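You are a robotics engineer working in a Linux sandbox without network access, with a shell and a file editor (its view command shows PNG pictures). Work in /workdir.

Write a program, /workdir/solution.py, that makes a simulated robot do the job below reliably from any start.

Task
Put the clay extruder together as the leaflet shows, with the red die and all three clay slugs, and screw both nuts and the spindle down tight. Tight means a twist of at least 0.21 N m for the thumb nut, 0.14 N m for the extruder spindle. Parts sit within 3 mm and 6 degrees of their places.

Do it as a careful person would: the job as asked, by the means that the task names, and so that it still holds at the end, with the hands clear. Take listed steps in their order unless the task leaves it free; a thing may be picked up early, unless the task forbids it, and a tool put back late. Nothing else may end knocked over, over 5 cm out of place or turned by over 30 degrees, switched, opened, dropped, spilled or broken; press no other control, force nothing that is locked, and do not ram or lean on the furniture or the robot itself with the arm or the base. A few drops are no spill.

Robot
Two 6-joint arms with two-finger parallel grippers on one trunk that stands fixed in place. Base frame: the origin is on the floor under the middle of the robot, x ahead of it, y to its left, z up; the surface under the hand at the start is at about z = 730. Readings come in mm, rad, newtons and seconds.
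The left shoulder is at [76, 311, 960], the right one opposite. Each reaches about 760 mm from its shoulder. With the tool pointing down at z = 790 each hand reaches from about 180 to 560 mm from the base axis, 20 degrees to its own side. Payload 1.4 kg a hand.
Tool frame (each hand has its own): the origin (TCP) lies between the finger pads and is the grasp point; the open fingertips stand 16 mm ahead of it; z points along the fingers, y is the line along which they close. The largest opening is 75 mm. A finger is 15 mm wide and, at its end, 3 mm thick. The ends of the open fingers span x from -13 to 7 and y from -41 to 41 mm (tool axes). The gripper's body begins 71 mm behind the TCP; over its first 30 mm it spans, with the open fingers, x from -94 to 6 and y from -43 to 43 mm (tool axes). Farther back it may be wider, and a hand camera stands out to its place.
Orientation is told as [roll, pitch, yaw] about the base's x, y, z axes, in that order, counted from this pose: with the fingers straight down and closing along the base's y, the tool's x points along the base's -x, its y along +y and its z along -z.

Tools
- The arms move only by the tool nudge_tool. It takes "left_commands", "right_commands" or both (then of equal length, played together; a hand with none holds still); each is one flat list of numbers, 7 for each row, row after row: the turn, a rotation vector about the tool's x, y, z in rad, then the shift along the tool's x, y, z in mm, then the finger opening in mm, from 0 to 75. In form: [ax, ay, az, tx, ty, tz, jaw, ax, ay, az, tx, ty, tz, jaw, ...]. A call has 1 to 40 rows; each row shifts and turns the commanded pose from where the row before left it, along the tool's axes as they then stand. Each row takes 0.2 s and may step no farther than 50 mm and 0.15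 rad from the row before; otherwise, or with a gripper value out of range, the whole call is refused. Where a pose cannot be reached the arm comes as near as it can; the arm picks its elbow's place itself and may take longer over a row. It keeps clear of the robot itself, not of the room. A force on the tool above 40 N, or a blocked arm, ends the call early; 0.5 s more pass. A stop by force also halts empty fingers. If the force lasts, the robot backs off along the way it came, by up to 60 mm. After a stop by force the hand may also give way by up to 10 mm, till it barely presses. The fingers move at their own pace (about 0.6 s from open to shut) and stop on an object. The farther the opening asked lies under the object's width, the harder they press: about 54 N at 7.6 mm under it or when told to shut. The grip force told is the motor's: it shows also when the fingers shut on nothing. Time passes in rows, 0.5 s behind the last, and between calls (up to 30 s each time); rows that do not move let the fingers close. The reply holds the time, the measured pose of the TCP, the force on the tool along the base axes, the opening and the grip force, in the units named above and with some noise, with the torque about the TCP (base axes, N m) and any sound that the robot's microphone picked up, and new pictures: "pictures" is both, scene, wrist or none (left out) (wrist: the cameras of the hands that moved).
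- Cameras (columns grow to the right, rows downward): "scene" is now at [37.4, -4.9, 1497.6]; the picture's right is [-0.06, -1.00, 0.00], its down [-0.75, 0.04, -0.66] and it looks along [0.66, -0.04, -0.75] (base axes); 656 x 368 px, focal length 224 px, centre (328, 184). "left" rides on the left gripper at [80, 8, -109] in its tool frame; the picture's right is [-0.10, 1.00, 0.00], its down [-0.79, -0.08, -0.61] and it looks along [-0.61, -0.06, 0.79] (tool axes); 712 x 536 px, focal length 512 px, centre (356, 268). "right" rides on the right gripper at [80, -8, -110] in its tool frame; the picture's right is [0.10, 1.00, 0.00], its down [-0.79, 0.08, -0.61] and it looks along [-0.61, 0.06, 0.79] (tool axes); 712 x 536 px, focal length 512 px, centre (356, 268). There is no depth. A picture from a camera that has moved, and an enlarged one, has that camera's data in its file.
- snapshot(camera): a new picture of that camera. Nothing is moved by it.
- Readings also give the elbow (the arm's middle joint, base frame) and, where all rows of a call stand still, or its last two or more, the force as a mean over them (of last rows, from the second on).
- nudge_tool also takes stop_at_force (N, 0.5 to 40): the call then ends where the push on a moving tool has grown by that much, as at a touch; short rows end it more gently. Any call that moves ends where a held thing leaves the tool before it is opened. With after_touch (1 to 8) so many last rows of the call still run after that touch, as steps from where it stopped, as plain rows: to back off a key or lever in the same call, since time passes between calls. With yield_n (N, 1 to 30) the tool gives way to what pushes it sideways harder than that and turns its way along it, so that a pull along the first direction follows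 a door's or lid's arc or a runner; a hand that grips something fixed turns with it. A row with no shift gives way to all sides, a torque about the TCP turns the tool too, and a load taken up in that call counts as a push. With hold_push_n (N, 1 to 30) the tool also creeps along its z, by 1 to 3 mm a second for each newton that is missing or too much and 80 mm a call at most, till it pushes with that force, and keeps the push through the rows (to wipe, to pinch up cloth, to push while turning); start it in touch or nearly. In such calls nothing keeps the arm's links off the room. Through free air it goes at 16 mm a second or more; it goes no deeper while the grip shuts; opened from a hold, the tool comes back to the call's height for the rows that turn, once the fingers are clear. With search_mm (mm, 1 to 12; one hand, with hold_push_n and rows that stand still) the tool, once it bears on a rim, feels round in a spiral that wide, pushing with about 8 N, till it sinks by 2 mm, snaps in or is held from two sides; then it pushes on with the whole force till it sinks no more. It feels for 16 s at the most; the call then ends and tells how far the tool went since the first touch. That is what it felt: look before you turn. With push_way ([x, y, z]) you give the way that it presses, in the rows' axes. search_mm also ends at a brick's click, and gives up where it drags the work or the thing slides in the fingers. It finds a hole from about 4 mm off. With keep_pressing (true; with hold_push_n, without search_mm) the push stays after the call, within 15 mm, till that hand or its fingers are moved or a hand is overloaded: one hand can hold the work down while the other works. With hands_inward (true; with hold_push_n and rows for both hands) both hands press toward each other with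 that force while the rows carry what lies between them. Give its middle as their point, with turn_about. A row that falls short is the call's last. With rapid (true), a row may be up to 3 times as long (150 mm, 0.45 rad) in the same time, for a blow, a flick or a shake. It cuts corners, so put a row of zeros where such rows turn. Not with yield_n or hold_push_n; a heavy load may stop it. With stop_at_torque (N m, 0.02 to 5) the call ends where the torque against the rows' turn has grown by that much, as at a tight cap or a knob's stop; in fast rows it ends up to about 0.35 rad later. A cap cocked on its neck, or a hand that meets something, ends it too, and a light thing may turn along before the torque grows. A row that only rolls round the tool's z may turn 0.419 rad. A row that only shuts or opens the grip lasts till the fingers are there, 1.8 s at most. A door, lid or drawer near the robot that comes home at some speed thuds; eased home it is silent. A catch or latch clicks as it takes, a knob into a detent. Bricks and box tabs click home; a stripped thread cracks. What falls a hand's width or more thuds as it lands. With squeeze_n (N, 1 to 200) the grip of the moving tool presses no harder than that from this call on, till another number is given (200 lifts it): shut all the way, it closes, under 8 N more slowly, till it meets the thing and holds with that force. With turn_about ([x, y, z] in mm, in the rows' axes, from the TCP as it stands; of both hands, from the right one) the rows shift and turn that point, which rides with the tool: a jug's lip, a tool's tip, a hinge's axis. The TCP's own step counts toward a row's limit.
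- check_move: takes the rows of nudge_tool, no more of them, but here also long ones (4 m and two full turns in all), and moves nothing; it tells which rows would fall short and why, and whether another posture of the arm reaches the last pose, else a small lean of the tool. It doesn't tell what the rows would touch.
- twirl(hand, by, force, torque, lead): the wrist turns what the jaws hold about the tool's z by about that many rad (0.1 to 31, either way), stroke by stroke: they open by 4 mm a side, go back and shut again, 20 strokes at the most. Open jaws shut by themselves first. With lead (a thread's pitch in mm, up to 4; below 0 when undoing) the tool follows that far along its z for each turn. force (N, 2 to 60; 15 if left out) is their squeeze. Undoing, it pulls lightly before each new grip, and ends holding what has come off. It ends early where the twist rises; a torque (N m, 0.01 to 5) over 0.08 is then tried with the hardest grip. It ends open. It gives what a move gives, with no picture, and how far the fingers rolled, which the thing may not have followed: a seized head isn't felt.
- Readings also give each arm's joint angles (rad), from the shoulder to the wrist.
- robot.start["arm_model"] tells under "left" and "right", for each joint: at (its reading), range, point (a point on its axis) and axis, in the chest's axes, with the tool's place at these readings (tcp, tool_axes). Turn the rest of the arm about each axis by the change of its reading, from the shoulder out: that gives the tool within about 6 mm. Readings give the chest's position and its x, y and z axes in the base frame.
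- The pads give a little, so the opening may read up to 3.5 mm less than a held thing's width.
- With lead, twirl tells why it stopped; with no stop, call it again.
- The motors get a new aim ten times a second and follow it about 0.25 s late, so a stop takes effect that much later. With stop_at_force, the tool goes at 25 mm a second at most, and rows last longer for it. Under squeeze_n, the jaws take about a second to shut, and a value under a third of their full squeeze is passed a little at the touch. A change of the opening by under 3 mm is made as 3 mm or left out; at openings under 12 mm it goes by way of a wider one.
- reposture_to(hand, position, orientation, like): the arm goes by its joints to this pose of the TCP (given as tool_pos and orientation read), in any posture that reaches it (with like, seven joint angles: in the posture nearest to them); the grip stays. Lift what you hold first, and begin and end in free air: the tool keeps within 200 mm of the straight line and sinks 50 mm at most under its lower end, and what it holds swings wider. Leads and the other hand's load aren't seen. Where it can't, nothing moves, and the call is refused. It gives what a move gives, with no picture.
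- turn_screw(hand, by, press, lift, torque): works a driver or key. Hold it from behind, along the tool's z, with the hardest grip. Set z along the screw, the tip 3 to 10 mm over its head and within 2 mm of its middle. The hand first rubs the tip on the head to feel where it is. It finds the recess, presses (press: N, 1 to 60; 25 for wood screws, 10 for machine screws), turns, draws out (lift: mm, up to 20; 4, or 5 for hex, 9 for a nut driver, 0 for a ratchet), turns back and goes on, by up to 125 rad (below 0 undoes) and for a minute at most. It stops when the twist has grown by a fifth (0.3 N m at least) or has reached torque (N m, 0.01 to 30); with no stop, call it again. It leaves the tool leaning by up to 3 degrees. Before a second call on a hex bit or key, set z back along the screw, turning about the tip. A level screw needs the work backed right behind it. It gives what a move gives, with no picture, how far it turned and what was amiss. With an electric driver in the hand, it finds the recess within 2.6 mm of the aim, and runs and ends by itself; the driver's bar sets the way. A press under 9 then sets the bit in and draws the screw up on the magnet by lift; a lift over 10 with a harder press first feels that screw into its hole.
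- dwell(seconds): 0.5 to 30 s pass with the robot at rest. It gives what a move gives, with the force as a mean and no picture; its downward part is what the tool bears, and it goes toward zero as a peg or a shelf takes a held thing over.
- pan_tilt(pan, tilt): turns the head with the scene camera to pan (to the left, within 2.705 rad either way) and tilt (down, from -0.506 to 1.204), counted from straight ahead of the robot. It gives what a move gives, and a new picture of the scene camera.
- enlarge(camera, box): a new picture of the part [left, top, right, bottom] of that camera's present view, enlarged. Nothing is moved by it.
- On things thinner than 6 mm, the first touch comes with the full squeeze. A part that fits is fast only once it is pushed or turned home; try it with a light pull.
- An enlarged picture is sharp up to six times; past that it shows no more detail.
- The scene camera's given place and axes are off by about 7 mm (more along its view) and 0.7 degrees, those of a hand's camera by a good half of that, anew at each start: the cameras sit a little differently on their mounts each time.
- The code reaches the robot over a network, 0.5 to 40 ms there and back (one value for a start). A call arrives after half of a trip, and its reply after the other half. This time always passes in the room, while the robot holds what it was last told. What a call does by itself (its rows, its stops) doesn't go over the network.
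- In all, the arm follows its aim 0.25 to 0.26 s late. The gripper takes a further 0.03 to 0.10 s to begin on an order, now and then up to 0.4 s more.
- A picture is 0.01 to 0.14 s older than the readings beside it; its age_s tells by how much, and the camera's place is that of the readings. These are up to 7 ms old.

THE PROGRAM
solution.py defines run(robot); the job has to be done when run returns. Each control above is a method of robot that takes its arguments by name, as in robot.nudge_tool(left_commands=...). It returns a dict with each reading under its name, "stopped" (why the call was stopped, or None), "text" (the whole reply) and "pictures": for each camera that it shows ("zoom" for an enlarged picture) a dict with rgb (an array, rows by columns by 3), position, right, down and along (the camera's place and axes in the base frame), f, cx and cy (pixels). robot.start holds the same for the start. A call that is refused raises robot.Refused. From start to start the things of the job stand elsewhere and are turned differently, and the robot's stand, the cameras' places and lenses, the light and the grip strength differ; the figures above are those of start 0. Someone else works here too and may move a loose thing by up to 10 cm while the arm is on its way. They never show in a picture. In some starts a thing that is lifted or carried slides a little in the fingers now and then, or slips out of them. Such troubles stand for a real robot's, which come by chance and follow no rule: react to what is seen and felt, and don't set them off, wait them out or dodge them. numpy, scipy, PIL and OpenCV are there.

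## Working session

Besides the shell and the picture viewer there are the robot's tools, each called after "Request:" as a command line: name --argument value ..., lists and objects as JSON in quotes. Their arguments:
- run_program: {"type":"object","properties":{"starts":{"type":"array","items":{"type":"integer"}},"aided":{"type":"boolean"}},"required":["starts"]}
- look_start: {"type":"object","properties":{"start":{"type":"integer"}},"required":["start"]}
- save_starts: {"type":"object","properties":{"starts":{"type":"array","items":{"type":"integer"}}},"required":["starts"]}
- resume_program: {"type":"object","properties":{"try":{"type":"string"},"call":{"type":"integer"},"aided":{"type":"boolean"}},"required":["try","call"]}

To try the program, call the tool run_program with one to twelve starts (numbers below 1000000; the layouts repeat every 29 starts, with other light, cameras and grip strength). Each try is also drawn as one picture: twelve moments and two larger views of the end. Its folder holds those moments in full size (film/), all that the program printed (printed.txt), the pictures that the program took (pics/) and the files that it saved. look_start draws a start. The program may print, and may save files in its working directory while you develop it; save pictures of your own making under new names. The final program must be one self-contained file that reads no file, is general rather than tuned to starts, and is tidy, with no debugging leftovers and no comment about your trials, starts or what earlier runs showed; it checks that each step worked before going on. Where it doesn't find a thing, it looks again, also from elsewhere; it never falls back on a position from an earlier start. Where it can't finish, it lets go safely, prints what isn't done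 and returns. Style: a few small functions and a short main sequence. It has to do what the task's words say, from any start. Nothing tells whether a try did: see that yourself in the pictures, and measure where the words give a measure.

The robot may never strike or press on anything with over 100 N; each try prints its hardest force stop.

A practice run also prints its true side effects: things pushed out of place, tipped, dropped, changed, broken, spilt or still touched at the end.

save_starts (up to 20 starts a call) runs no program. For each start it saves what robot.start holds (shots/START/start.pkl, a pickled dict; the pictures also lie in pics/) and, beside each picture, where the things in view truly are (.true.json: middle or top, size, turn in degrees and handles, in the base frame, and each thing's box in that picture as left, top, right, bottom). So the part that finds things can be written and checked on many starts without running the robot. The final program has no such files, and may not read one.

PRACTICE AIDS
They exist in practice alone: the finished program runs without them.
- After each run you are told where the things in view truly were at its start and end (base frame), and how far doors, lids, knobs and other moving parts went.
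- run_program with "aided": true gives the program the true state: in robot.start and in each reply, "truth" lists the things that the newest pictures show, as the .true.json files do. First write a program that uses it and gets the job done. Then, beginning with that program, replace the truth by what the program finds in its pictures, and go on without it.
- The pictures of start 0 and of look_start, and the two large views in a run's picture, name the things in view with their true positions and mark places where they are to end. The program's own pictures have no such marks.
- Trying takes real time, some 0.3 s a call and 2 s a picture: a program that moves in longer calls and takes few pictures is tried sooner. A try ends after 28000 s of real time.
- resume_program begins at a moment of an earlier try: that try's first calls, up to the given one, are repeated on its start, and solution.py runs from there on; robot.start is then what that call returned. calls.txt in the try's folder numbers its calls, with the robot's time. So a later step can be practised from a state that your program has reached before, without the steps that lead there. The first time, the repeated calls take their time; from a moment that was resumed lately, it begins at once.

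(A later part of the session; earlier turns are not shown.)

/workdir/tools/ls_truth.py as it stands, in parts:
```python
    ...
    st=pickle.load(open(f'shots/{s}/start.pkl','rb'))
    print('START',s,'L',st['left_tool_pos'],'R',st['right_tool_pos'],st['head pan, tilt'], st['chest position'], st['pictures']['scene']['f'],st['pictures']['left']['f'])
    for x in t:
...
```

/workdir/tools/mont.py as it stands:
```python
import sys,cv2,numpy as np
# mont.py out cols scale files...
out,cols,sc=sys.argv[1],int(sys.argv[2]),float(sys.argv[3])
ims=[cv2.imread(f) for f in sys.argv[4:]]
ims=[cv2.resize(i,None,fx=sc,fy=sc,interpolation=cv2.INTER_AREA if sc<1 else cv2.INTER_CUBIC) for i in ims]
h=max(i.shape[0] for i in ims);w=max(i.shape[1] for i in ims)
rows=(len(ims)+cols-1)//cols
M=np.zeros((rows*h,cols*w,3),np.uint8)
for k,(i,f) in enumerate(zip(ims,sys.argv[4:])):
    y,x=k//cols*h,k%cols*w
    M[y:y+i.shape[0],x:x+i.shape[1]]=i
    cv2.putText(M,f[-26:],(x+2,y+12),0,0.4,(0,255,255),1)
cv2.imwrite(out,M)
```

View /tmp/m.png

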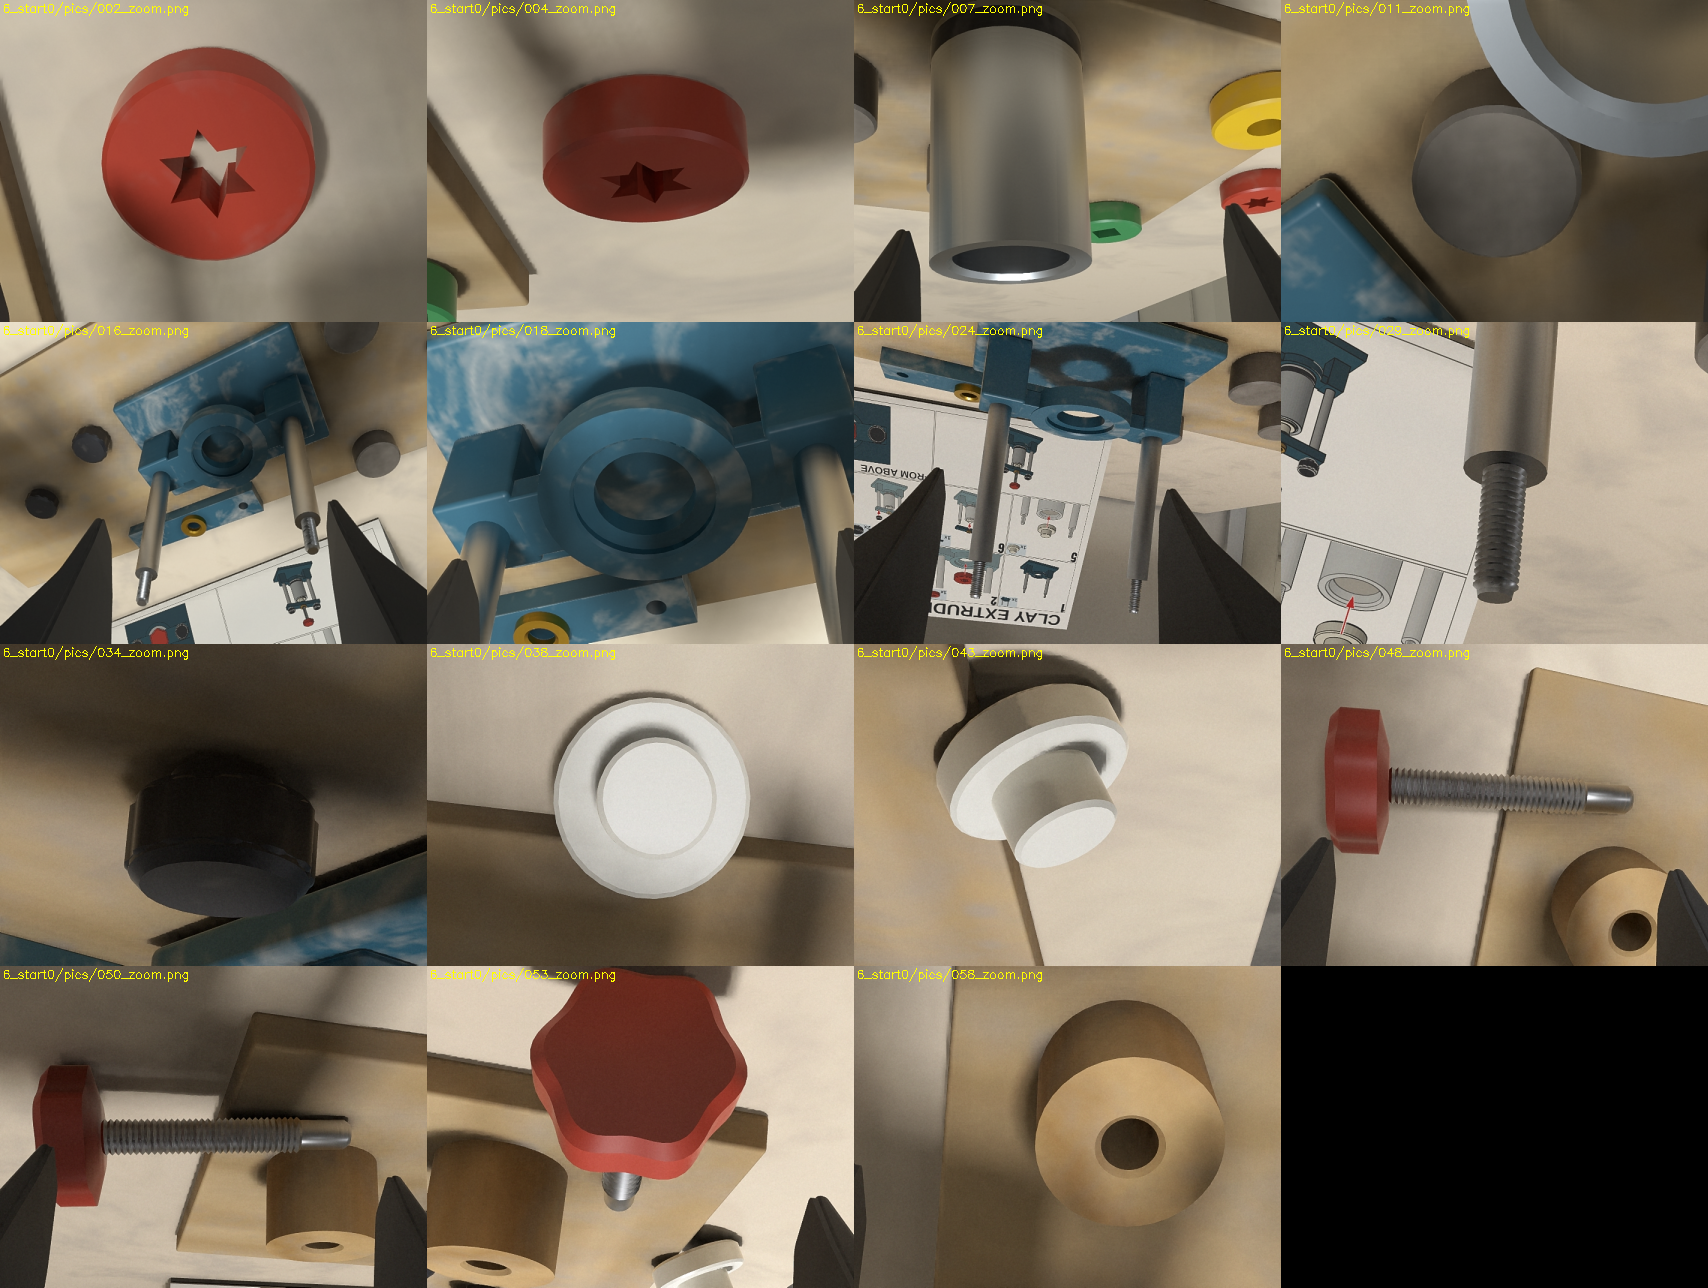

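```bash
cd /workdir; cat > src/geom.py <<'E'
import itertools

import cv2
import numpy as np
from scipy.spatial.transform import Rotation

X, Y, Z = np.eye(3)


# ---------------------------------------------------------------- poses (mm, rad)

def unit(v):
    return v / np.maximum(np.linalg.norm(v, axis=-1, keepdims=True), 1e-9)


def rot(vector):
    return Rotation.from_rotvec(vector).as_matrix()


def rotvec(matrix):
    return Rotation.from_matrix(matrix).as_rotvec()


def pose(place=(0, 0, 0), axes=np.eye(3)):
    T = np.eye(4)
    T[:3, :3], T[:3, 3] = axes, place
    return T


def inv(T):
    return pose(-T[:3, :3].T @ T[:3, 3], T[:3, :3].T)


def apply(T, points):
    return np.asarray(points) @ T[:3, :3].T + T[:3, 3]


def shifted(T, by):
    return pose(T[:3, 3] + by, T[:3, :3])


def nudged(T, step):
    """T shifted by step[:3] and turned about its own origin by step[3:], in outer axes."""
    return pose(T[:3, 3] + step[:3], rot(step[3:]) @ T[:3, :3])


def gap(A, B):
    """The step that takes pose A to pose B."""
    return np.r_[B[:3, 3] - A[:3, 3], rotvec(B[:3, :3] @ A[:3, :3].T)]


def swing(a, b):
    """The shortest turn that takes direction a to direction b."""
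    return rot(unit(np.cross(a, b)) * np.arccos(np.clip(unit(a) @ unit(b), -1, 1)))


def tilt(T):
    return np.degrees(np.arccos(np.clip(T[2, 2], -1, 1)))


# ---------------------------------------------------------------- shapes

class Solid:
    """An upright box (size is a pair) or cylinder (size is its diameter), with bevels and a bore."""

    def __init__(self, size, low, high, x=0.0, bevel=(0, 0), bore=0.0, mouth=0.0, y=0.0):
        self.half, self.low, self.high, self.middle = np.array(size) / 2, low, high, np.array([x, y])
        self.bevel, self.bore, self.mouth = bevel, bore / 2, mouth

    def distance(self, p):
        flat = p[..., :2] - self.middle
        r = np.hypot(flat[..., 0], flat[..., 1])
        side = (np.abs(flat) - self.half).max(-1) if self.half.ndim else r - self.half
        below, above = self.low - p[..., 2], p[..., 2] - self.high
        d = np.maximum(np.maximum(side, below), above)
        d = np.maximum(d, (side + np.maximum(below + self.bevel[0], above + self.bevel[1])) * 0.7071)
        if self.bore:
            d = np.maximum(d, np.maximum(self.bore - r, (self.bore + self.mouth - r + above) * 0.7071))
        return d

    def outline(self, inset, half):
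        if np.ndim(half):
            return self.middle + (half - inset) * np.array([[1, 1], [-1, 1], [-1, -1], [1, -1]])
        a = np.linspace(0, 2 * np.pi, 48 if half > 9 else 24, endpoint=False)
        return self.middle + (half - inset) * np.c_[np.cos(a), np.sin(a)]

    def edges(self):
        """Rows of (one end, other end, the normals of the two faces that meet there)."""
        under, over = self.bevel
        walls = [(self.half, [(under, self.low), (0, self.low + under), (0, self.high - over), (over, self.high)], 1)]
        if self.bore:
            walls.append((self.bore, [(-self.mouth, self.high), (0, self.high - self.mouth), (0, self.low)], -1))
        rows = []
        for half, profile, way in walls:
            rings = np.array([np.insert(self.outline(inset, half), 2, z, axis=1) for inset, z in dict.fromkeys(profile)])
            after = np.roll(rings, -1, axis=1)
            faces = unit(np.cross(after[:-1] - rings[:-1], rings[1:] - rings[:-1]))
            lid = np.broadcast_to(way * Z, rings[:1].shape)
            rows.append(np.stack([rings, after, np.r_[-lid, faces], np.r_[faces, lid]], 2).reshape(-1, 4, 3))
            if way > 0:
                rows.append(np.stack([rings[:-1], rings[1:], np.roll(faces, 1, axis=1), faces], 2).reshape(-1, 4, 3))
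        return np.concatenate(rows)


class Shape:
    """Solids joined into one thing, with sample points along all its edges."""

    def __init__(self, *solids, spacing=3.0):
        self.solids = solids
        edges = np.concatenate([s.edges() for s in solids])
        length = np.linalg.norm(edges[:, 1] - edges[:, 0], axis=1)
        count = np.maximum(np.round(length / spacing).astype(int), 1)
        along = np.concatenate([(np.arange(n) + 0.5) / n for n in count])[:, None]
        a, b, self.face1, self.face2 = np.repeat(edges, count, axis=0).transpose(1, 0, 2)
        self.points, self.tangents = a + along * (b - a), unit(b - a)
        self.weights = np.repeat(length / count, count)
        self.sharp = (self.face1 * self.face2).sum(1) < 0.3
        self.middle = (self.points.min(0) + self.points.max(0)) / 2
        self.radius = np.linalg.norm(self.points - self.middle, axis=1).max()

    def distance(self, p):
        return np.min([s.distance(p) for s in self.solids], axis=0)

    def hides(self, points, eye, depth=0.15):
        """Which points lie behind this shape, seen from the eye (all in the shape's axes)."""
        ray = unit(eye - points)
        nearest = ((self.middle - points) * ray).sum(1)
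        miss = np.linalg.norm(points + nearest[:, None] * ray - self.middle, axis=1)
        t, hidden = np.maximum(nearest - self.radius, 0.0), np.zeros(len(points), bool)
        live = np.flatnonzero((miss < self.radius) & (t < nearest + self.radius))
        while len(live):
            d = self.distance(points[live] + t[live, None] * ray[live])
            hidden[live] = d < -depth
            t[live] += np.maximum(d, 1.0)
            live = live[~hidden[live] & (t[live] < nearest[live] + self.radius)]
        return hidden
E
cat > src/shapes_dev.py <<'E'
from geom import *
P=dict(plate_h=10,blk_x=56,blk_w=26,blk_d=30,blk_h=52,ring_d=68,ring_lo=40,ring_hi=52,seat_d=47,seat_z=47,seat_m=1.5,hole_d=34,arm_d=24,arm_hi=50,post_x=56,post_d=14,sh_z=158,th_d=7.6,bv=0.6,
 die_b=1,bar_bore=40,bar_m=3,band=8,slug_d=38,slug_b=0.3,pis_d=39,pis_h=9,pis_b=1,boss_d=22,boss_b=1,nut_d=29,nut_lo=4,nut_b=2,nut_b0=1.5,col_d=20,
 yk_h=14,yk_hole=9.5,bush_d=22,bush_bore=12,bush_m=1,knob_d=44,knob_h=18,knob_b=2,rod_d=11.5,tip_d=9,tip_l=15,hold_d=44,hold_h=34,hold_bore=13,hold_m=1.5)
def shapes(P):
    g=type('g',(),P)
    S={}
    S['stand']=Shape(Solid((156,104),0,g.plate_h,bevel=(0,g.bv)),
      Solid(g.ring_d,g.seat_z,g.ring_hi,bore=g.seat_d,mouth=g.seat_m),Solid(g.ring_d,g.ring_lo,g.seat_z,bore=g.hole_d),
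      *[s for k in(-1,1) for s in (Solid((g.blk_w,g.blk_d),g.plate_h,g.blk_h,k*g.blk_x,bevel=(0,g.bv)),Solid(g.post_d,g.blk_h,g.sh_z,k*g.post_x),Solid(g.th_d,g.sh_z,184,k*g.post_x,bevel=(0,1)),
        Solid((16,g.arm_d),g.ring_lo,g.arm_hi,k*38))])
    S['die']=Shape(Solid(46,0,14,bevel=(g.die_b,g.die_b)))
    S['barrel']=Shape(Solid(55,g.band,84,bore=g.bar_bore,mouth=g.bar_m),Solid(55,0,g.band,bore=47))
    S['slug']=Shape(Solid(g.slug_d,0,22,bevel=(g.slug_b,g.slug_b)))
    S['piston']=Shape(Solid(g.pis_d,0,g.pis_h,bevel=(g.pis_b,g.pis_b)),Solid(g.boss_d,g.pis_h,23,bevel=(0,g.boss_b)))
    S['nut']=Shape(Solid(g.nut_d,g.nut_lo,19,bevel=(g.nut_b0,g.nut_b)),Solid(g.col_d,0,g.nut_lo))
    S['yoke']=Shape(Solid((144,30),0,g.yk_h),Solid(g.bush_d,g.yk_h,20,bore=g.bush_bore,mouth=g.bush_m),*[Solid(g.yk_hole,g.yk_h-.1,g.yk_h,k*g.post_x) for k in(-1,1)])
    S['spindle']=Shape(Solid(g.knob_d,101-g.knob_h,101,bevel=(g.knob_b,g.knob_b)),Solid(g.rod_d,g.tip_l,101-g.knob_h),Solid(g.tip_d,0,g.tip_l,bevel=(1,0)))
    S['holder']=Shape(Solid(g.hold_d,0,g.hold_h,bore=g.hold_bore,mouth=g.hold_m))
    S['board']=Shape(Solid((660,220),0,12),spacing=8)
    return S
E
cat > src/vis0.py <<'E'
from geom import *
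import json
FING={'left':[[(222,215),(240,250),(236,536),(0,536),(0,450)],[(480,195),(712,400),(712,536),(495,536),(474,240)],[(120,515),(350,510),(355,445),(712,425),(712,536),(120,536)]],
'right':[[(208,172),(218,220),(186,445),(335,455),(335,536),(0,536),(0,325)],[(492,198),(712,385),(712,536),(472,536),(472,240)]]}
class View:
    def __init__(s,pic,mask=None):
        s.rgb=pic['rgb'];s.f=pic['f'];s.c=np.array([pic['cx'],pic['cy']])-.5
        s.pose=pose(pic['position'],Rotation.from_matrix(np.c_[pic['right'],pic['down'],pic['along']]).as_matrix());s.told=s.pose.copy()
        L=np.log(s.rgb.astype(np.float32)+14)
        m=L.mean(2)
        s.im=cv2.GaussianBlur(np.dstack([m,1.6*(L[...,0]-L[...,2]),2*(L[...,1]-m)*1.5]),(0,0),0.8)
        s.free=np.ones(m.shape,bool) if mask is None else mask
    def project(s,p):
        q=apply(inv(s.pose),p);return s.f*q[...,:2]/np.maximum(q[...,2:],1)+s.c
    def shows(s,uv,b=3):
        h,w=s.free.shape;i=np.round(uv).astype(int)
        ok=(i[:,0]>=b)&(i[:,0]<w-b)&(i[:,1]>=b)&(i[:,1]<h-b)
        return ok&s.free[np.clip(i[:,1],0,h-1),np.clip(i[:,0],0,w-1)]
def load(path,hand=None):
    pic=json.load(open(path.replace('.png','.json')));pic['rgb']=cv2.imread(path)[...,::-1].copy()
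    mask=None
    if hand:
        mask=np.ones(pic['rgb'].shape[:2],np.uint8)
        for p in FING[hand]:
            p=(np.array(p)-[356,268])/512*pic['f']+[pic['cx'],pic['cy']]
            cv2.fillPoly(mask,[p.astype(np.int32)],0)
        mask=mask>0
    v=View(pic,mask);v.path=path;v.hand=hand
    return v
def visible(v,shape,T,others=(),allcrease=False):
    eye=apply(inv(T),v.pose[:3,3]);to=eye-shape.points
    a,b=(to*shape.face1).sum(1)>0,(to*shape.face2).sum(1)>0
    sharp=shape.sharp if not allcrease else (shape.face1*shape.face2).sum(1)<0.8
    i=np.flatnonzero((a!=b)|(a&b&sharp))
    i=i[v.shows(v.project(apply(T,shape.points[i])))]
    i=i[~shape.hides(shape.points[i],eye)]
    # an edge that runs along a flat or smooth joint of two solids is none
    p=shape.points[i]
    i=i[(shape.distance(p+.4*(shape.face1[i]-.5*shape.face2[i]))>0)&(shape.distance(p+.4*(shape.face2[i]-.5*shape.face1[i]))>0)|~shape.sharp[i]|((shape.distance(p+.4*(shape.face1[i]+shape.face2[i]))>0.1)&(np.abs(shape.points[i,2]-8)<.01))]
    for sh,U in others:
        i=i[~sh.hides(apply(inv(U)@T,shape.points[i]),apply(inv(U),v.pose[:3,3]))]
    return i,(a!=b)[i]
def measure(v,P,D,reach):
    uv=v.project(P);t=unit(v.project(P+D*.5)-uv);n=np.c_[-t[:,1],t[:,0]]
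    st=np.linspace(-reach,reach,25) if reach>6 else np.arange(-reach-1,reach+1.01,.5)
    g=(uv[:,None]+st[None,:,None]*n[:,None]).astype(np.float32)
    prof=sum(cv2.remap(v.im,(g+k*t[:,None]).astype(np.float32),None,cv2.INTER_LINEAR,borderMode=cv2.BORDER_REPLICATE) for k in(-1.5,0,1.5))/3
    d=np.linalg.norm(prof[:,2:]-prof[:,:-2],axis=2);st=st[1:-1]
    peak=(d[:,1:-1]>=d[:,:-2])&(d[:,1:-1]>=d[:,2:])
    sc=peak*np.sqrt(d[:,1:-1])*np.exp(-.5*(st[1:-1]/(reach*.7))**2)
    k=sc.argmax(1)+1;r=np.arange(len(P))
    a,b,c=d[r,k-1],d[r,k],d[r,k+1]
    off=st[k]+(st[1]-st[0])*np.clip(.5*(a-c)/np.minimum(a-2*b+c,-1e-6),-.5,.5)
    return uv,n,off,np.minimum(b/.08,1)*(sc.max(1)>0)
def jac(v,P,n,about):
    q=apply(inv(v.pose),P)
    g=np.c_[n,-(n*q[:,:2]).sum(1)/q[:,2]]*v.f/q[:,2:]@v.pose[:3,:3].T
    return np.c_[g,np.cross(P-about,g)]
def draw(v,items,scale=1,allcrease=True):
    im=cv2.resize(v.rgb[...,::-1],None,fx=scale,fy=scale,interpolation=cv2.INTER_CUBIC)
    for k,(sh,T) in enumerate(items):
        i,c=visible(v,sh,T,items[:k]+items[k+1:],allcrease)
        for p,cc in zip((v.project(apply(T,sh.points[i]))+.5)*scale-.5,c): cv2.circle(im,tuple(np.round(p*16).astype(int)),14,(0,255,0) if cc else (0,0,255),-1,cv2.LINE_AA,4)
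    return im
def fit_camera(v,items,reaches=(30,20,12,8,5,3,2,2),sig=(30,30,30,.1,.1,.1)):
    for reach in reaches:
        P=[];D=[];W=[]
        for k,(sh,T) in enumerate(items):
            i,c=visible(v,sh,T,[x for x in items[:k]+items[k+1:] if x[0].radius<200])
            P.append(apply(T,sh.points[i]));D.append(sh.tangents[i]@T[:3,:3].T);W.append(np.minimum(sh.weights[i],3)*(.5+.5*c))
        P,D,W=map(np.concatenate,(P,D,W))
        uv,n,off,w=measure(v,P,D,reach);J=-jac(v,P,n,v.pose[:3,3]);x=np.zeros(6)
        for it in range(5):
            u=W*w/(1+((off-J@x)/(reach*.3))**2)**2
            x=np.linalg.solve(J.T@(J*u[:,None])+np.diag(1/np.array(sig)**2),J.T@(u*off))
        v.pose=nudged(v.pose,x)
    return (W*w*(np.abs(off)<1)).sum()/W.sum()
def fit_obj(vs,sh,T,others=(),reaches=(12,8,5,3,2,2),sig=(30,30,30,.3,.3,.3),allcrease=False):
    for reach in reaches:
        Js=[];O=[];W=[];W0=[]
        for v in vs:
            i,c=visible(v,sh,T,others,allcrease)
            if len(i)<3: continue
            P=apply(T,sh.points[i]);uv,n,off,w=measure(v,P,sh.tangents[i]@T[:3,:3].T,reach)
            Js.append(jac(v,P,n,T[:3,3]));O.append(off);W0.append(sh.weights[i]*(.5+.5*c));W.append(W0[-1]*w)
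        J,off,W,W0=map(np.concatenate,(Js,O,W,W0));x=np.zeros(6)
        for it in range(5):
            u=W/(1+((off-J@x)/(reach*.3))**2)**2
            x=np.linalg.solve(J.T@(J*u[:,None])+np.diag(1/np.array(sig)**2),J.T@(u*off))
        T=nudged(T,x)
    return T,(W*np.exp(-.5*(off-J@x)**2)).sum()/W0.sum()
E
cat > /tmp/t.py <<'E'
import sys;sys.path.insert(0,'src')
from vis0 import *;from shapes_dev import *
np.set_printoptions(suppress=True,precision=2,linewidth=200)
S=shapes(P)
st=pose([470,65,742],rot(Z*-np.pi/2))
v=load('runs/004_start0/pics/025_zoom.png')
items=[(S['stand'],st),(S['board'],shifted(st,[0,0,-12])),(S['yoke'],pose([561,-13,742],rot(Z*np.pi/2))),(S['slug'],pose([437,181,742])),(S['nut'],pose([439,-51,742])),(S['slug'],pose([559,174,742]))]
print(fit_camera(v,items),gap(v.told,v.pose))
cv2.imwrite('/tmp/m.png',draw(v,items,3)[:900,200:1600])
E
python3 /tmp/t.py
```

```text
0.5609289441217868 [-7.33 -9.19  1.    0.   -0.01 -0.  ]
```

View /tmp/m.png

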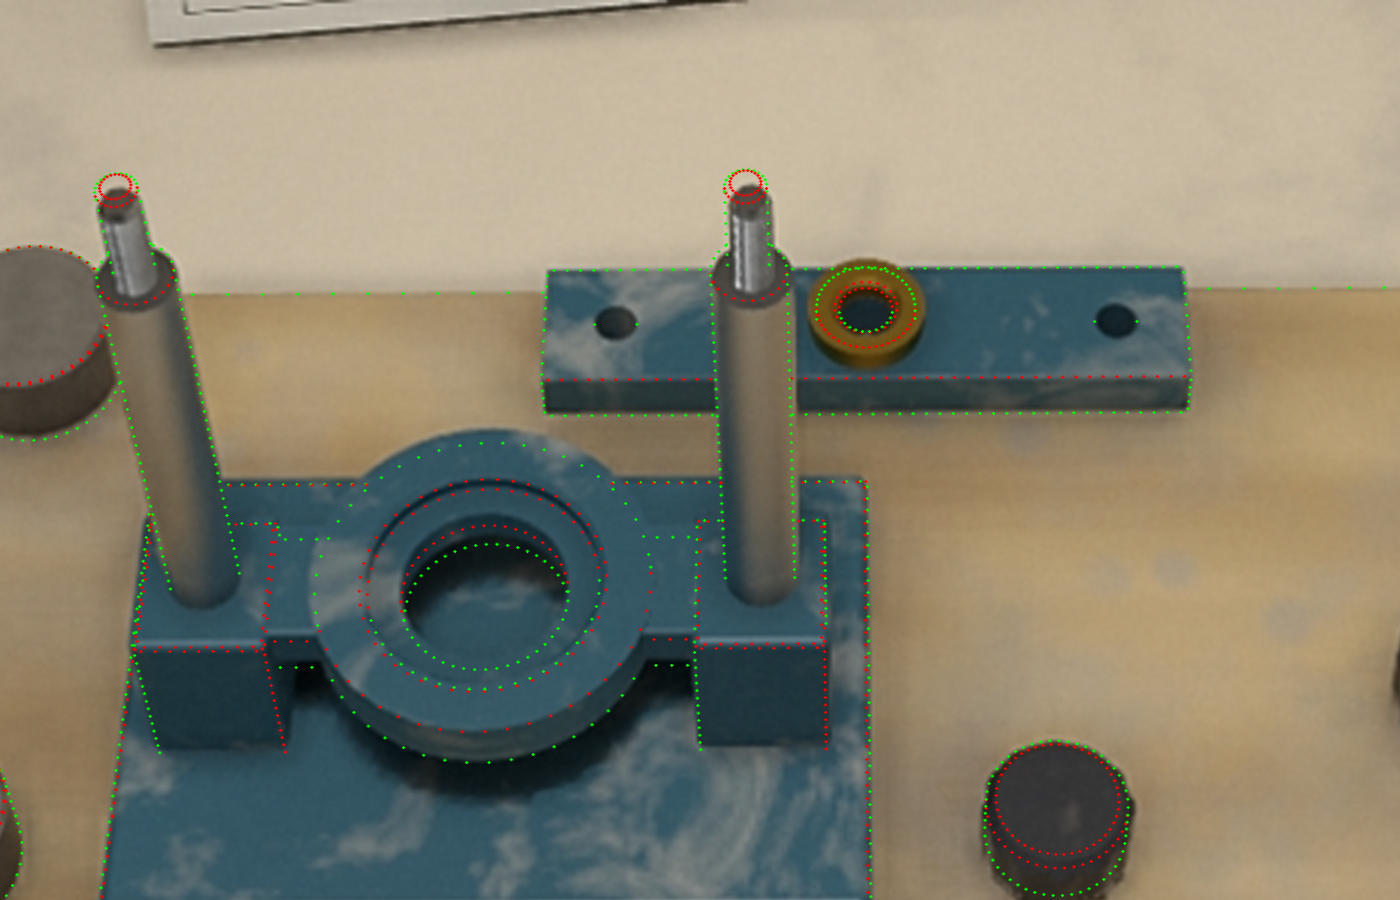

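```bash
cd /workdir; cat >> src/vis0.py <<'E'
def tensor(v,level):
    if not hasattr(v,'ten'): v.ten={}
    if level not in v.ten:
        im=cv2.GaussianBlur(v.im,(0,0),level*.6) if level>1 else v.im
        gx,gy=(cv2.Sobel(im,cv2.CV_32F,*d,ksize=3)/8*max(level*.7,1) for d in((1,0),(0,1)))
        S=np.dstack([(gx*gx).sum(2),(gx*gy).sum(2),(gy*gy).sum(2)]);m=S[...,0]+S[...,2]
        S=np.dstack([S[...,0]-S[...,2],2*S[...,1]])/(m+.03**2)[...,None]
        v.ten[level]=cv2.GaussianBlur(S*v.free[...,None].astype(np.float32),(0,0),level*.6)
    return v.ten[level]
def search_camera(v,items,sig=(5,5,5,.06,.06,.06),seed=0):
    rng=np.random.default_rng(seed);P=[];D=[];W=[]
    for k,(sh,T) in enumerate(items):
        i,c=visible(v,sh,T,[x for x in items[:k]+items[k+1:] if x[0].radius<200])
        P.append(apply(T,sh.points[i]));D.append(sh.tangents[i]@T[:3,:3].T);W.append(np.minimum(sh.weights[i],3)*(.5+.5*c))
    P,D,W=map(np.concatenate,(P,D,W))
    i=rng.choice(len(P),300,p=W/W.sum());P,D=P[i],D[i]
    uv=v.project(P);t=unit(v.project(P+D*.5)-uv);n2=np.c_[t[:,1]**2-t[:,0]**2,-2*t[:,0]*t[:,1]]
    q=apply(inv(v.pose),P)
    x=rng.normal(size=(6000,6))*sig
    for it,level in enumerate((8,8,5,5,3,3,2)):
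        Q=(q[None]-x[:,None,:3])@Rotation.from_rotvec(x[:,3:]).as_matrix()
        g=(v.f*Q[...,:2]/Q[...,2:]+v.c).astype(np.float32)
        sc=(cv2.remap(tensor(v,level),g,None,cv2.INTER_LINEAR)*n2).sum(2).mean(1)
        best=x[np.argsort(-sc)[:30]]
        x=np.r_[best,np.repeat(best,50,0)+rng.normal(size=(1500,6))*np.r_[[level*.35]*3,[level*1.2/v.f]*2,level*.004]]
    v.pose=v.pose@pose(x[0,:3],rot(x[0,3:]))
    return sc.max()
E
cat > tools/dims.py <<'E'
import sys,glob,pickle;sys.path.insert(0,'src')
from vis0 import *;from shapes_dev import *
np.set_printoptions(suppress=True,precision=2,linewidth=200)
S=shapes(P)
st=pose([470,65,742],rot(Z*-np.pi/2))
W=[('stand',st),('board',shifted(st,[0,0,-12])),('yoke',pose([561,-13,742],rot(Z*np.pi/2))),('slug',pose([437,181,742])),('slug',pose([487,249,742])),('nut',pose([439,-51,742])),('nut',pose([473,-139,742])),('slug',pose([559,174,742])),('die',pose([495,441,730])),('die',pose([394,358,742])),('die',pose([546,358,742]))]
items=[(S[k],T) for k,T in W]
out={}
for f in sorted(glob.glob('runs/00[46]_start0/pics/*_left.png')+glob.glob('runs/00[46]_start0/pics/*_right.png')):
    if f.endswith(('051_right.png','052_right.png','054_right.png','055_right.png','050_right.png')) and '004' in f: continue
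    v=load(f,'left' if 'left' in f else 'right')
    n=len(visible(v,*items[0])[0])
    if n<120: continue
    s0=search_camera(v,items);s=fit_camera(v,items,(5,3,2,2))
    g=gap(v.told,v.pose)
    print(f,n,round(s0,2),round(s,2),g[:3],np.degrees(g[3:]))
    out[f]=v.pose
pickle.dump((out,W),open('/tmp/cams.pkl','wb'))
E
time python3 tools/dims.py
```

```text
runs/004_start0/pics/000_right.png 273 0.75 0.7 [ 5.91  5.18 -3.17] [-1.68  1.    0.8 ]
runs/004_start0/pics/027_left.png 164 0.78 0.68 [-6.54  6.05  2.9 ] [-2.12 -0.82 -0.31]
runs/004_start0/pics/030_left.png 222 0.64 0.52 [-10.51   8.24  -4.77] [-1.47 -2.15 -0.06]
runs/004_start0/pics/032_left.png 626 0.67 0.54 [-6.59  9.3  -1.6 ] [-1.81 -0.5  -0.64]
runs/004_start0/pics/033_left.png 269 0.73 0.56 [-3.25  8.42 -1.47] [-1.43  0.2  -1.08]
runs/004_start0/pics/034_left.png 513 0.57 0.52 [-7.1   7.57 -2.39] [-0.78  0.32 -1.25]
runs/004_start0/pics/035_left.png 482 0.63 0.53 [-4.38  9.29 -4.29] [-0.33 -0.23 -1.67]
runs/004_start0/pics/036_left.png 460 0.58 0.5 [-1.57  7.83 -1.93] [-1.46 -0.95 -0.51]
runs/004_start0/pics/038_left.png 588 0.7 0.71 [ 0.38  8.46 -0.67] [-1.75 -0.45 -0.19]
runs/004_start0/pics/048_right.png 428 0.61 0.62 [ 3.76  1.96 -0.61] [-1.14  1.1   1.12]
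runs/004_start0/pics/049_right.png 564 0.53 0.57 [ 6.19 -2.97 -1.56] [-2.21  0.66  1.32]
runs/006_start0/pics/000_right.png 273 0.75 0.7 [ 5.91  5.18 -3.17] [-1.68  1.    0.8 ]
runs/006_start0/pics/010_left.png 291 0.67 0.59 [-3.27  8.25  3.52] [-1.86 -0.05 -0.06]
runs/006_start0/pics/015_left.png 644 0.69 0.62 [-7.46  7.77 -1.36] [-1.64  0.11 -0.82]
runs/006_start0/pics/017_left.png 434 0.64 0.49 [-5.88  7.74  1.28] [-1.49  0.07 -0.79]
runs/006_start0/pics/023_right.png 536 0.61 0.6 [ 8.36 -6.99 -3.53] [-2.78  0.4   1.13]
runs/006_start0/pics/028_right.png 230 0.7 0.62 [ 6.21 -2.78 -5.47] [-1.7   0.39  1.26]
runs/006_start0/pics/032_right.png 287 0.6 0.59 [ 7.91 -1.25 -1.46] [-1.63  0.89  1.35]
runs/006_start0/pics/042_right.png 307 0.53 0.72 [-0.23  3.32 -0.67] [0.14 0.71 0.78]
runs/006_start0/pics/051_right.png 386 0.47 0.71 [2.08 8.89 1.61] [0.78 0.33 0.71]
real	0m15.994s
user	0m15.251s
sys	0m0.865s
```

```bash
cd /workdir; cat > tools/dims2.py <<'E'
import sys,glob,pickle,os;sys.path.insert(0,'src')
from vis0 import *;from shapes_dev import *
np.set_printoptions(suppress=True,precision=2,linewidth=200)
cams,W=pickle.load(open('/tmp/cams.pkl','rb'))
P['post_x']=56
S=shapes(P)
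def getv(f,hand):
    v=load(f,hand)
    for g,T in cams.items():
        j=json.load(open(g.replace('.png','.json')))
        if os.path.dirname(g)==os.path.dirname(f) and np.allclose(j['position'],v.told[:3,3],atol=.5): v.pose=T.copy();return v,True
    return v,False
def search_obj(v,sh,T,sig,others=(),seed=0,levels=(8,8,8,5,5,3,3,2)):
    rng=np.random.default_rng(seed)
    i,c=visible(v,sh,T,others);w=sh.weights[i]*(.4+.6*c);i=rng.choice(i,200,p=w/w.sum())
    P_=apply(T,sh.points[i]);D=sh.tangents[i]@T[:3,:3].T
    uv=v.project(P_);t=unit(v.project(P_+D*.5)-uv);n2=np.c_[t[:,1]**2-t[:,0]**2,-2*t[:,0]*t[:,1]]
    x=rng.normal(size=(8000,6))*sig;px=np.linalg.norm(T[:3,3]-v.pose[:3,3])/v.f;c0=apply(T,sh.middle)
    for level in levels:
        Q=(P_-c0)@Rotation.from_rotvec(-x[:,3:]).as_matrix()+c0+x[:,None,:3]
        sc=(cv2.remap(tensor(v,level),v.project(Q).astype(np.float32),None,cv2.INTER_LINEAR)*n2).sum(2).mean(1)
        best=x[np.argsort(-sc)[:30]]
        x=np.r_[best,np.repeat(best,50,0)+rng.normal(size=(1500,6))*(np.r_[[1]*3,[1/sh.radius]*3]*level*px*.8)]
    R=rot(x[0,3:]);return pose(R@(T[:3,3]-c0)+c0+x[0,:3],R@T[:3,:3])
pairs=[]
for f in cams:
    if '000_' in f and '006' in f: continue
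    v,_=getv(f,'left' if 'left' in f else 'right')
    pairs.append([v,'stand',W[0][1]])
    for k,T in W[2:3]:
        if len(visible(v,S[k],T,[(S['stand'],W[0][1])])[0])>150: pairs.append([v,k,T])
R='runs/006_start0/pics/'
for n,h in(('016','left'),('018','left'),('024','right')): pairs.append([getv(R+n+'_zoom.png',h)[0],'stand',W[0][1]])
for n in('024','025','026'):
    v=load('runs/004_start0/pics/%s_zoom.png'%n);fit_camera(v,[(S[k],T) for k,T in W])
    if n!='026':pairs.append([v,'stand',W[0][1]]);
    if n=='025':pairs.append([v,'yoke',W[2][1]])
    if n=='024':pairs.append([v,'barrel',pose([414,272,742])])
Rp=rot(Y*np.radians(-26));pis=pose([346,-147,748]-Rp@[0,0,11.5],Rp)
a=-unit(np.array([np.cos(np.radians(97))*np.sin(np.radians(86)),np.sin(np.radians(97))*np.sin(np.radians(86)),-np.cos(np.radians(86))]))
Rs=swing(Z,a);sp=pose([402,-273,750]-Rs@[0,0,50.5],Rs)
for n,h,k,T in [('002','left','die',W[8][1]),('004','left','die',W[8][1]),('007','left','barrel',pose([414,272,742])),('034','right','nut',W[5][1]),('038','right','piston',pis),('043','right','piston',pis),('048','right','spindle',sp),('050','right','spindle',sp),('058','right','holder',pose([440,-230,742]))]:
    v,ok=getv(R+n+'_zoom.png',h)
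    w,_=getv(sorted(g for g in glob.glob(R+'*_%s.png'%h) if g<R+n)[-1],h)
    T=search_obj(w,S[k],T,(8,8,8,.04,.04,.04));T,s=fit_obj([w],S[k],T,reaches=(4,3,2));T,s=fit_obj([v],S[k],T,allcrease=True)
    print(n,k,T[:3,3],T[:3,2],s);pairs.append([v,k,T])
for n,k,T in [('004_start0/pics/044_right','nut',W[5][1]),('004_start0/pics/045_right','nut',W[6][1]),('004_start0/pics/035_left','slug',W[3][1]),('004_start0/pics/035_left','nut',W[5][1]),('004_start0/pics/027_left','barrel',pose([414,272,742])),('004_start0/pics/028_left','barrel',pose([414,272,742]))]:
    v,ok=getv('runs/'+n+'.png',n.split('_')[-1]);T=search_obj(v,S[k],T,(1,1,1,.01,.01,.01) if ok else (8,8,8,.04,.04,.04));T,s=fit_obj([v],S[k],T,reaches=(4,3,2));print(n,k,T[:3,3],T[:3,2],s);pairs.append([v,k,T])
keys=[k for k in P if k not in('slug_d','pis_d')]
for it,reach in enumerate((7,6,5,4,3,3,2,2)):
    S=shapes(P);dS={k:shapes({**P,k:P[k]+1e-4}) for k in keys}
    H=np.eye(len(keys))*30;b=np.zeros(len(keys))
    for pr in pairs:
        v,k,T=pr;oth=[(S['stand'],W[0][1])] if k=='yoke' else []
        r=reach*(1.5 if v.f>1500 else 1)
        T,s=fit_obj([v],S[k],T,oth,(r,r),allcrease=k!='stand');pr[2]=T
        i,c=visible(v,S[k],T,oth,k!='stand');Pw=apply(T,S[k].points[i]);uv,n,off,w=measure(v,Pw,S[k].tangents[i]@T[:3,:3].T,r)
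        J=jac(v,Pw,n,T[:3,3]);Jd=np.array([((dS[q][k].points[i]-S[k].points[i])@T[:3,:3].T*J[:,:3]).sum(1)/1e-4 if len(dS[q][k].points)==len(S[k].points) else np.zeros(len(i)) for q in keys]).T
        u=w*S[k].weights[i]/(1+(off/(r*.3))**2)**2
        A=J.T@(J*u[:,None])+np.eye(6)*1e-3;Jd=Jd-J@np.linalg.solve(A,J.T@(Jd*u[:,None]))
        H+=Jd.T@(Jd*u[:,None]);b+=Jd.T@(u*off)
    x=np.linalg.solve(H,b)*1.3
    for q,d in zip(keys,x): P[q]=max(P[q]+d,0.01)
print({k:round(float(v),2) for k,v in P.items()})
S=shapes(P)
for j,(v,k,T) in enumerate(pairs):
    cv2.imwrite('/tmp/p%02d.png'%j,draw(v,[(S[k],T)]));print(j,v.path[-28:],k,end='; ')
pickle.dump(P,open('/tmp/P.pkl','wb'))
E
rm -f /tmp/p??.png; time python3 tools/dims2.py
```

```text
002 die [496.76 440.13 725.32] [ 0.02 -0.04  1.  ] 0.7400458355971585
004 die [501.22 441.95 725.15] [ 0.03 -0.02  1.  ] 0.7385036097528428
007 barrel [412.54 247.76 743.74] [-0.01 -0.02  1.  ] 0.4326295236166699
034 nut [442.82 -48.8  740.5 ] [-0.17 -0.12  0.98] 0.38990414853300187
038 piston [ 347.96 -144.81  741.66] [-0.45 -0.01  0.89] 0.7918209548973714
043 piston [ 350.9  -145.82  737.28] [-0.44  0.32  0.84] 0.21839105187029242
048 spindle [ 392.34 -226.42  749.45] [ 0.1  -0.99  0.11] 0.42721027141182255
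050 spindle [ 404.97 -228.06  746.1 ] [-0.04 -0.99  0.14] 0.4635882599814317
058 holder [ 433.34 -221.41  745.72] [-0.03 -0.    1.  ] 0.7863469184457985
004_start0/pics/044_right nut [430.46 -50.61 755.53] [-0.07  0.    1.  ] 0.6984010061030518
004_start0/pics/045_right nut [ 466.82 -140.61  753.03] [-0.16 -0.02  0.99] 0.7017259236619013
004_start0/pics/035_left slug [442.79 180.25 738.31] [-0.01  0.01  1.  ] 0.877248738643481
004_start0/pics/035_left nut [430.51 -41.85 743.53] [-0.11  0.12  0.99] 0.6607306635447626
004_start0/pics/027_left barrel [414.41 271.59 742.67] [-0.01  0.    1.  ] 0.8361414137547026
004_start0/pics/028_left barrel [417.35 274.15 737.43] [ 0.01 -0.04  1.  ] 0.834822301519316
{'plate_h': 12.99, 'blk_x': 56.2, 'blk_w': 27.42, 'blk_d': 30.71, 'blk_h': 56.52, 'ring_d': 70.5, 'ring_lo': 41.65, 'ring_hi': 53.6, 'seat_d': 47.72, 'seat_z': 49.71, 'seat_m': 1.41, 'hole_d': 34.03, 'arm_d': 25.47, 'arm_hi': 52.26, 'post_x': 56.38, 'post_d': 14.91, 'sh_z': 159.95, 'th_d': 7.59, 'bv': 3.88, 'die_b': 1.2, 'bar_bore': 39.71, 'bar_m': 2.05, 'band': 8.95, 'slug_d': 38.0, 'slug_b': 0.97, 'pis_d': 39.0, 'pis_h': 8.98, 'pis_b': 1.03, 'boss_d': 22.04, 'boss_b': 1.03, 'nut_d': 29.26, 'nut_lo': 4.49, 'nut_b': 1.97, 'nut_b0': 0.98, 'col_d': 19.73, 'yk_h': 13.38, 'yk_hole': 9.37, 'bush_d': 25.56, 'bush_bore': 11.46, 'bush_m': 1.03, 'knob_d': 44.02, 'knob_h': 18.12, 'knob_b': 2.21, 'rod_d': 11.59, 'tip_d': 9.33, 'tip_l': 15.0, 'hold_d': 43.87, 'hold_h': 33.96, 'hold_bore': 13.54, 'hold_m': 1.52}
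0 04_start0/pics/000_right.png stand; 1 04_start0/pics/000_right.png yoke; 2 004_start0/pics/027_left.png stand; 3 004_start0/pics/030_left.png stand; 4 004_start0/pics/032_left.png stand; 5 004_start0/pics/032_left.png yoke; 6 004_start0/pics/033_left.png stand; 7 004_start0/pics/033_left.png yoke; 8 004_start0/pics/034_left.png stand; 9 004_start0/pics/035_left.png stand; 10 004_start0/pics/036_left.png stand; 11 004_start0/pics/038_left.png stand; 12 004_start0/pics/038_left.png yoke; 13 04_start0/pics/048_right.png stand; 14 04_start0/pics/048_right.png yoke; 15 04_start0/pics/049_right.png stand; 16 04_start0/pics/049_right.png yoke; 17 006_start0/pics/010_left.png stand; 18 006_start0/pics/015_left.png stand; 19 006_start0/pics/015_left.png yoke; 20 006_start0/pics/017_left.png stand; 21 006_start0/pics/017_left.png yoke; 22 06_start0/pics/023_right.png stand; 23 06_start0/pics/023_right.png yoke; 24 06_start0/pics/028_right.png stand; 25 06_start0/pics/032_right.png stand; 26 06_start0/pics/032_right.png yoke; 27 06_start0/pics/042_right.png stand; 28 06_start0/pics/051_right.png stand; 29 006_start0/pics/016_zoom.png stand; 30 006_start0/pics/018_zoom.png stand; 31 006_start0/pics/024_zoom.png stand; 32 004_start0/pics/024_zoom.png stand; 33 004_start0/pics/024_zoom.png barrel; 34 004_start0/pics/025_zoom.png stand; 35 004_start0/pics/025_zoom.png yoke; 36 006_start0/pics/002_zoom.png die; 37 006_start0/pics/004_zoom.png die; 38 006_start0/pics/007_zoom.png barrel; 39 006_start0/pics/034_zoom.png nut; 40 006_start0/pics/038_zoom.png piston; 41 006_start0/pics/043_zoom.png piston; 42 006_start0/pics/048_zoom.png spindle; 43 006_start0/pics/050_zoom.png spindle; 44 006_start0/pics/058_zoom.png holder; 45 04_start0/pics/044_right.png nut; 46 04_start0/pics/045_right.png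 nut; 47 004_start0/pics/035_left.png slug; 48 004_start0/pics/035_left.png nut; 49 004_start0/pics/027_left.png barrel; 50 004_start0/pics/028_left.png barrel; 
real	0m35.786s
user	0m41.848s
sys	0m1.222s
```

```bash
cd /workdir; sed -i "s/bevel=(0,g.bv)/bevel=(0,0)/g; s/Solid((156,104),0/Solid((g.pl_x,g.pl_y),0/; s/g.sh_z,184,/g.sh_z,g.top,/; s/^P=dict(/P=dict(pl_x=156,pl_y=104,top=184,/; s/bush_d=22/bush_d=25.5/; s/ring_d=68/ring_d=70/; s/post_d=14/post_d=15/; s/sh_z=158/sh_z=160/" src/shapes_dev.py; sed -i "s/not in('slug_d','pis_d')/not in('slug_d','pis_d','post_x','bv')/" tools/dims2.py; python3 tools/dims2.py | grep plate_h; python3 tools/mont.py /tmp/m.png 2 1.1 /tmp/p{09,30,31,34}.png
```

```text
{'pl_x': 154.21, 'pl_y': 101.48, 'top': 183.46, 'plate_h': 10.82, 'blk_x': 55.76, 'blk_w': 27.02, 'blk_d': 30.35, 'blk_h': 53.41, 'ring_d': 70.04, 'ring_lo': 42.03, 'ring_hi': 53.81, 'seat_d': 47.14, 'seat_z': 49.98, 'seat_m': 1.99, 'hole_d': 33.85, 'arm_d': 25.17, 'arm_hi': 52.38, 'post_x': 56.0, 'post_d': 14.81, 'sh_z': 159.5, 'th_d': 7.45, 'bv': 0.6, 'die_b': 1.2, 'bar_bore': 39.73, 'bar_m': 2.05, 'band': 8.84, 'slug_d': 38.0, 'slug_b': 0.97, 'pis_d': 39.0, 'pis_h': 8.98, 'pis_b': 1.03, 'boss_d': 22.04, 'boss_b': 1.03, 'nut_d': 29.26, 'nut_lo': 4.49, 'nut_b': 1.97, 'nut_b0': 0.98, 'col_d': 19.73, 'yk_h': 13.38, 'yk_hole': 9.35, 'bush_d': 25.56, 'bush_bore': 11.39, 'bush_m': 1.06, 'knob_d': 44.02, 'knob_h': 18.12, 'knob_b': 2.21, 'rod_d': 11.59, 'tip_d': 9.33, 'tip_l': 15.0, 'hold_d': 43.87, 'hold_h': 33.96, 'hold_bore': 13.54, 'hold_m': 1.52}
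```

View /tmp/m.png

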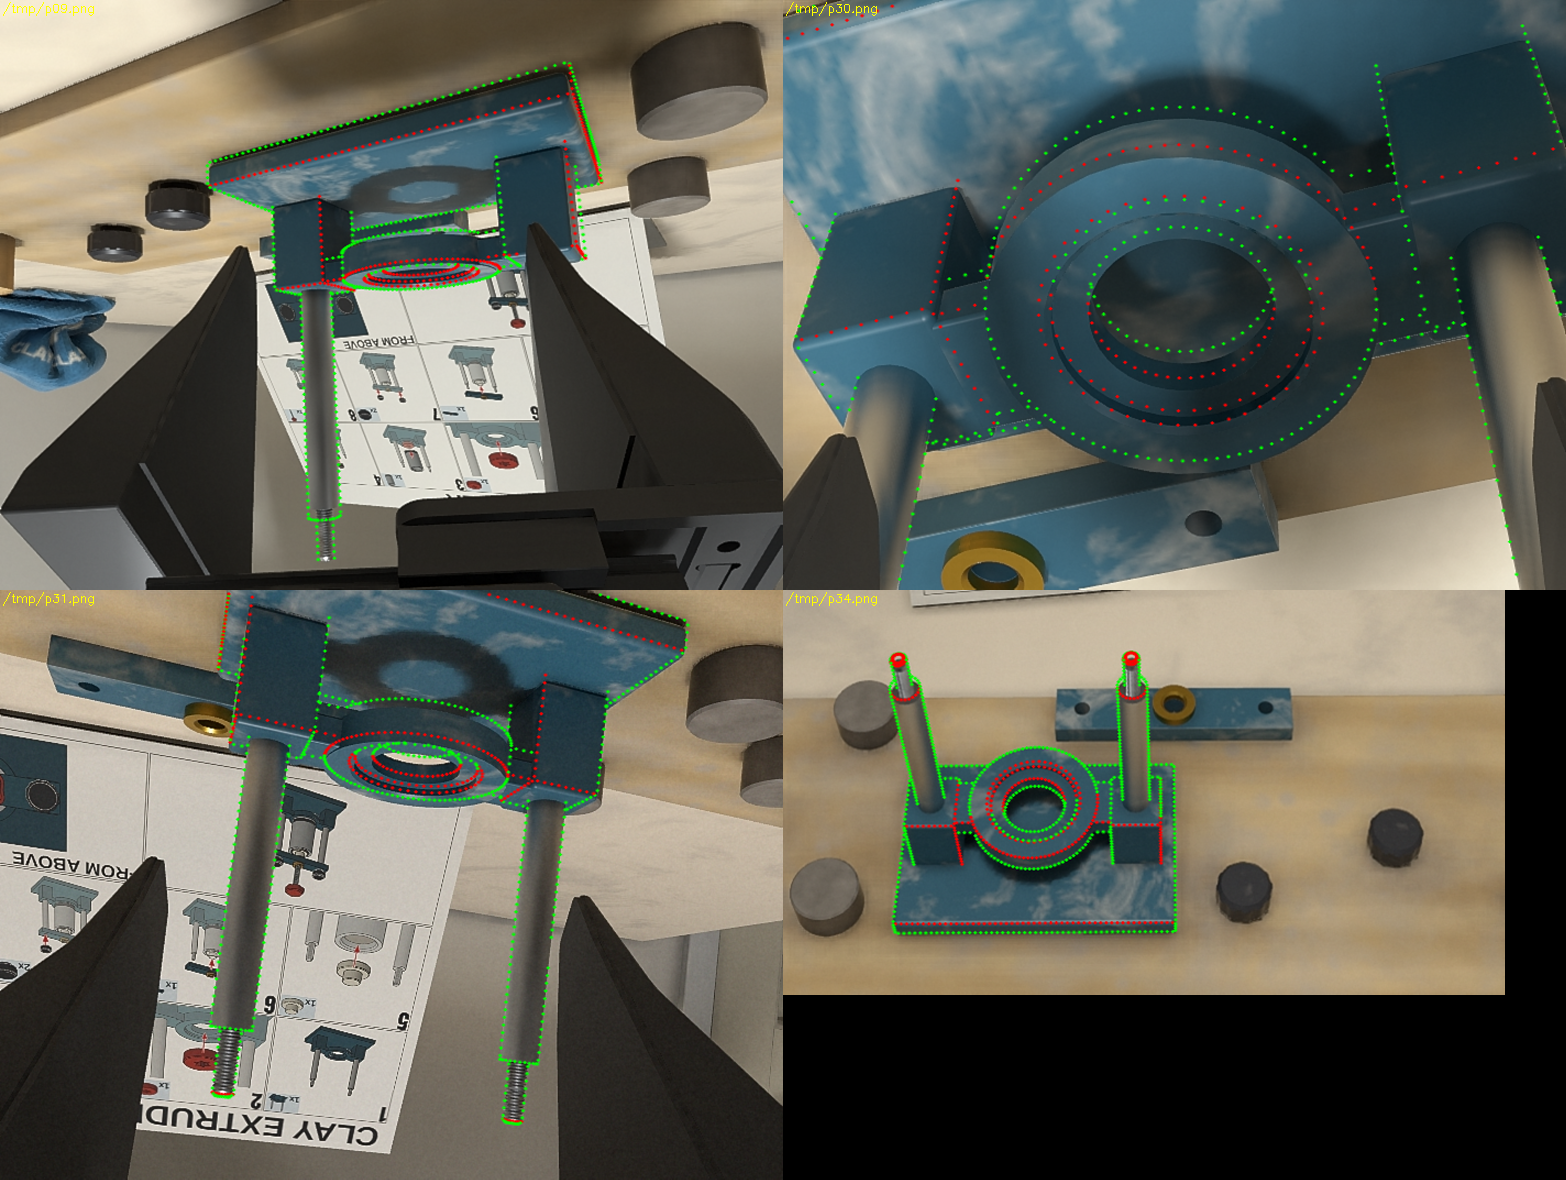

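```bash
cd /workdir; python3 -c "
import cv2,numpy as np
def g(i): return (255*(i/255.)**0.6).astype(np.uint8)
a=cv2.imread('runs/004_start0/pics/035_left.png')[50:290,170:560][::-1,::-1]
b=cv2.imread('runs/006_start0/pics/024_zoom.png')[0:230,180:640][::-1,::-1]
a=cv2.resize(a,None,fx=3,fy=3,interpolation=cv2.INTER_CUBIC);b=cv2.resize(b,(1170,585),interpolation=cv2.INTER_CUBIC)
cv2.imwrite('/tmp/m.png',g(np.vstack([a,b])))
"
```

```text
(no output)
```

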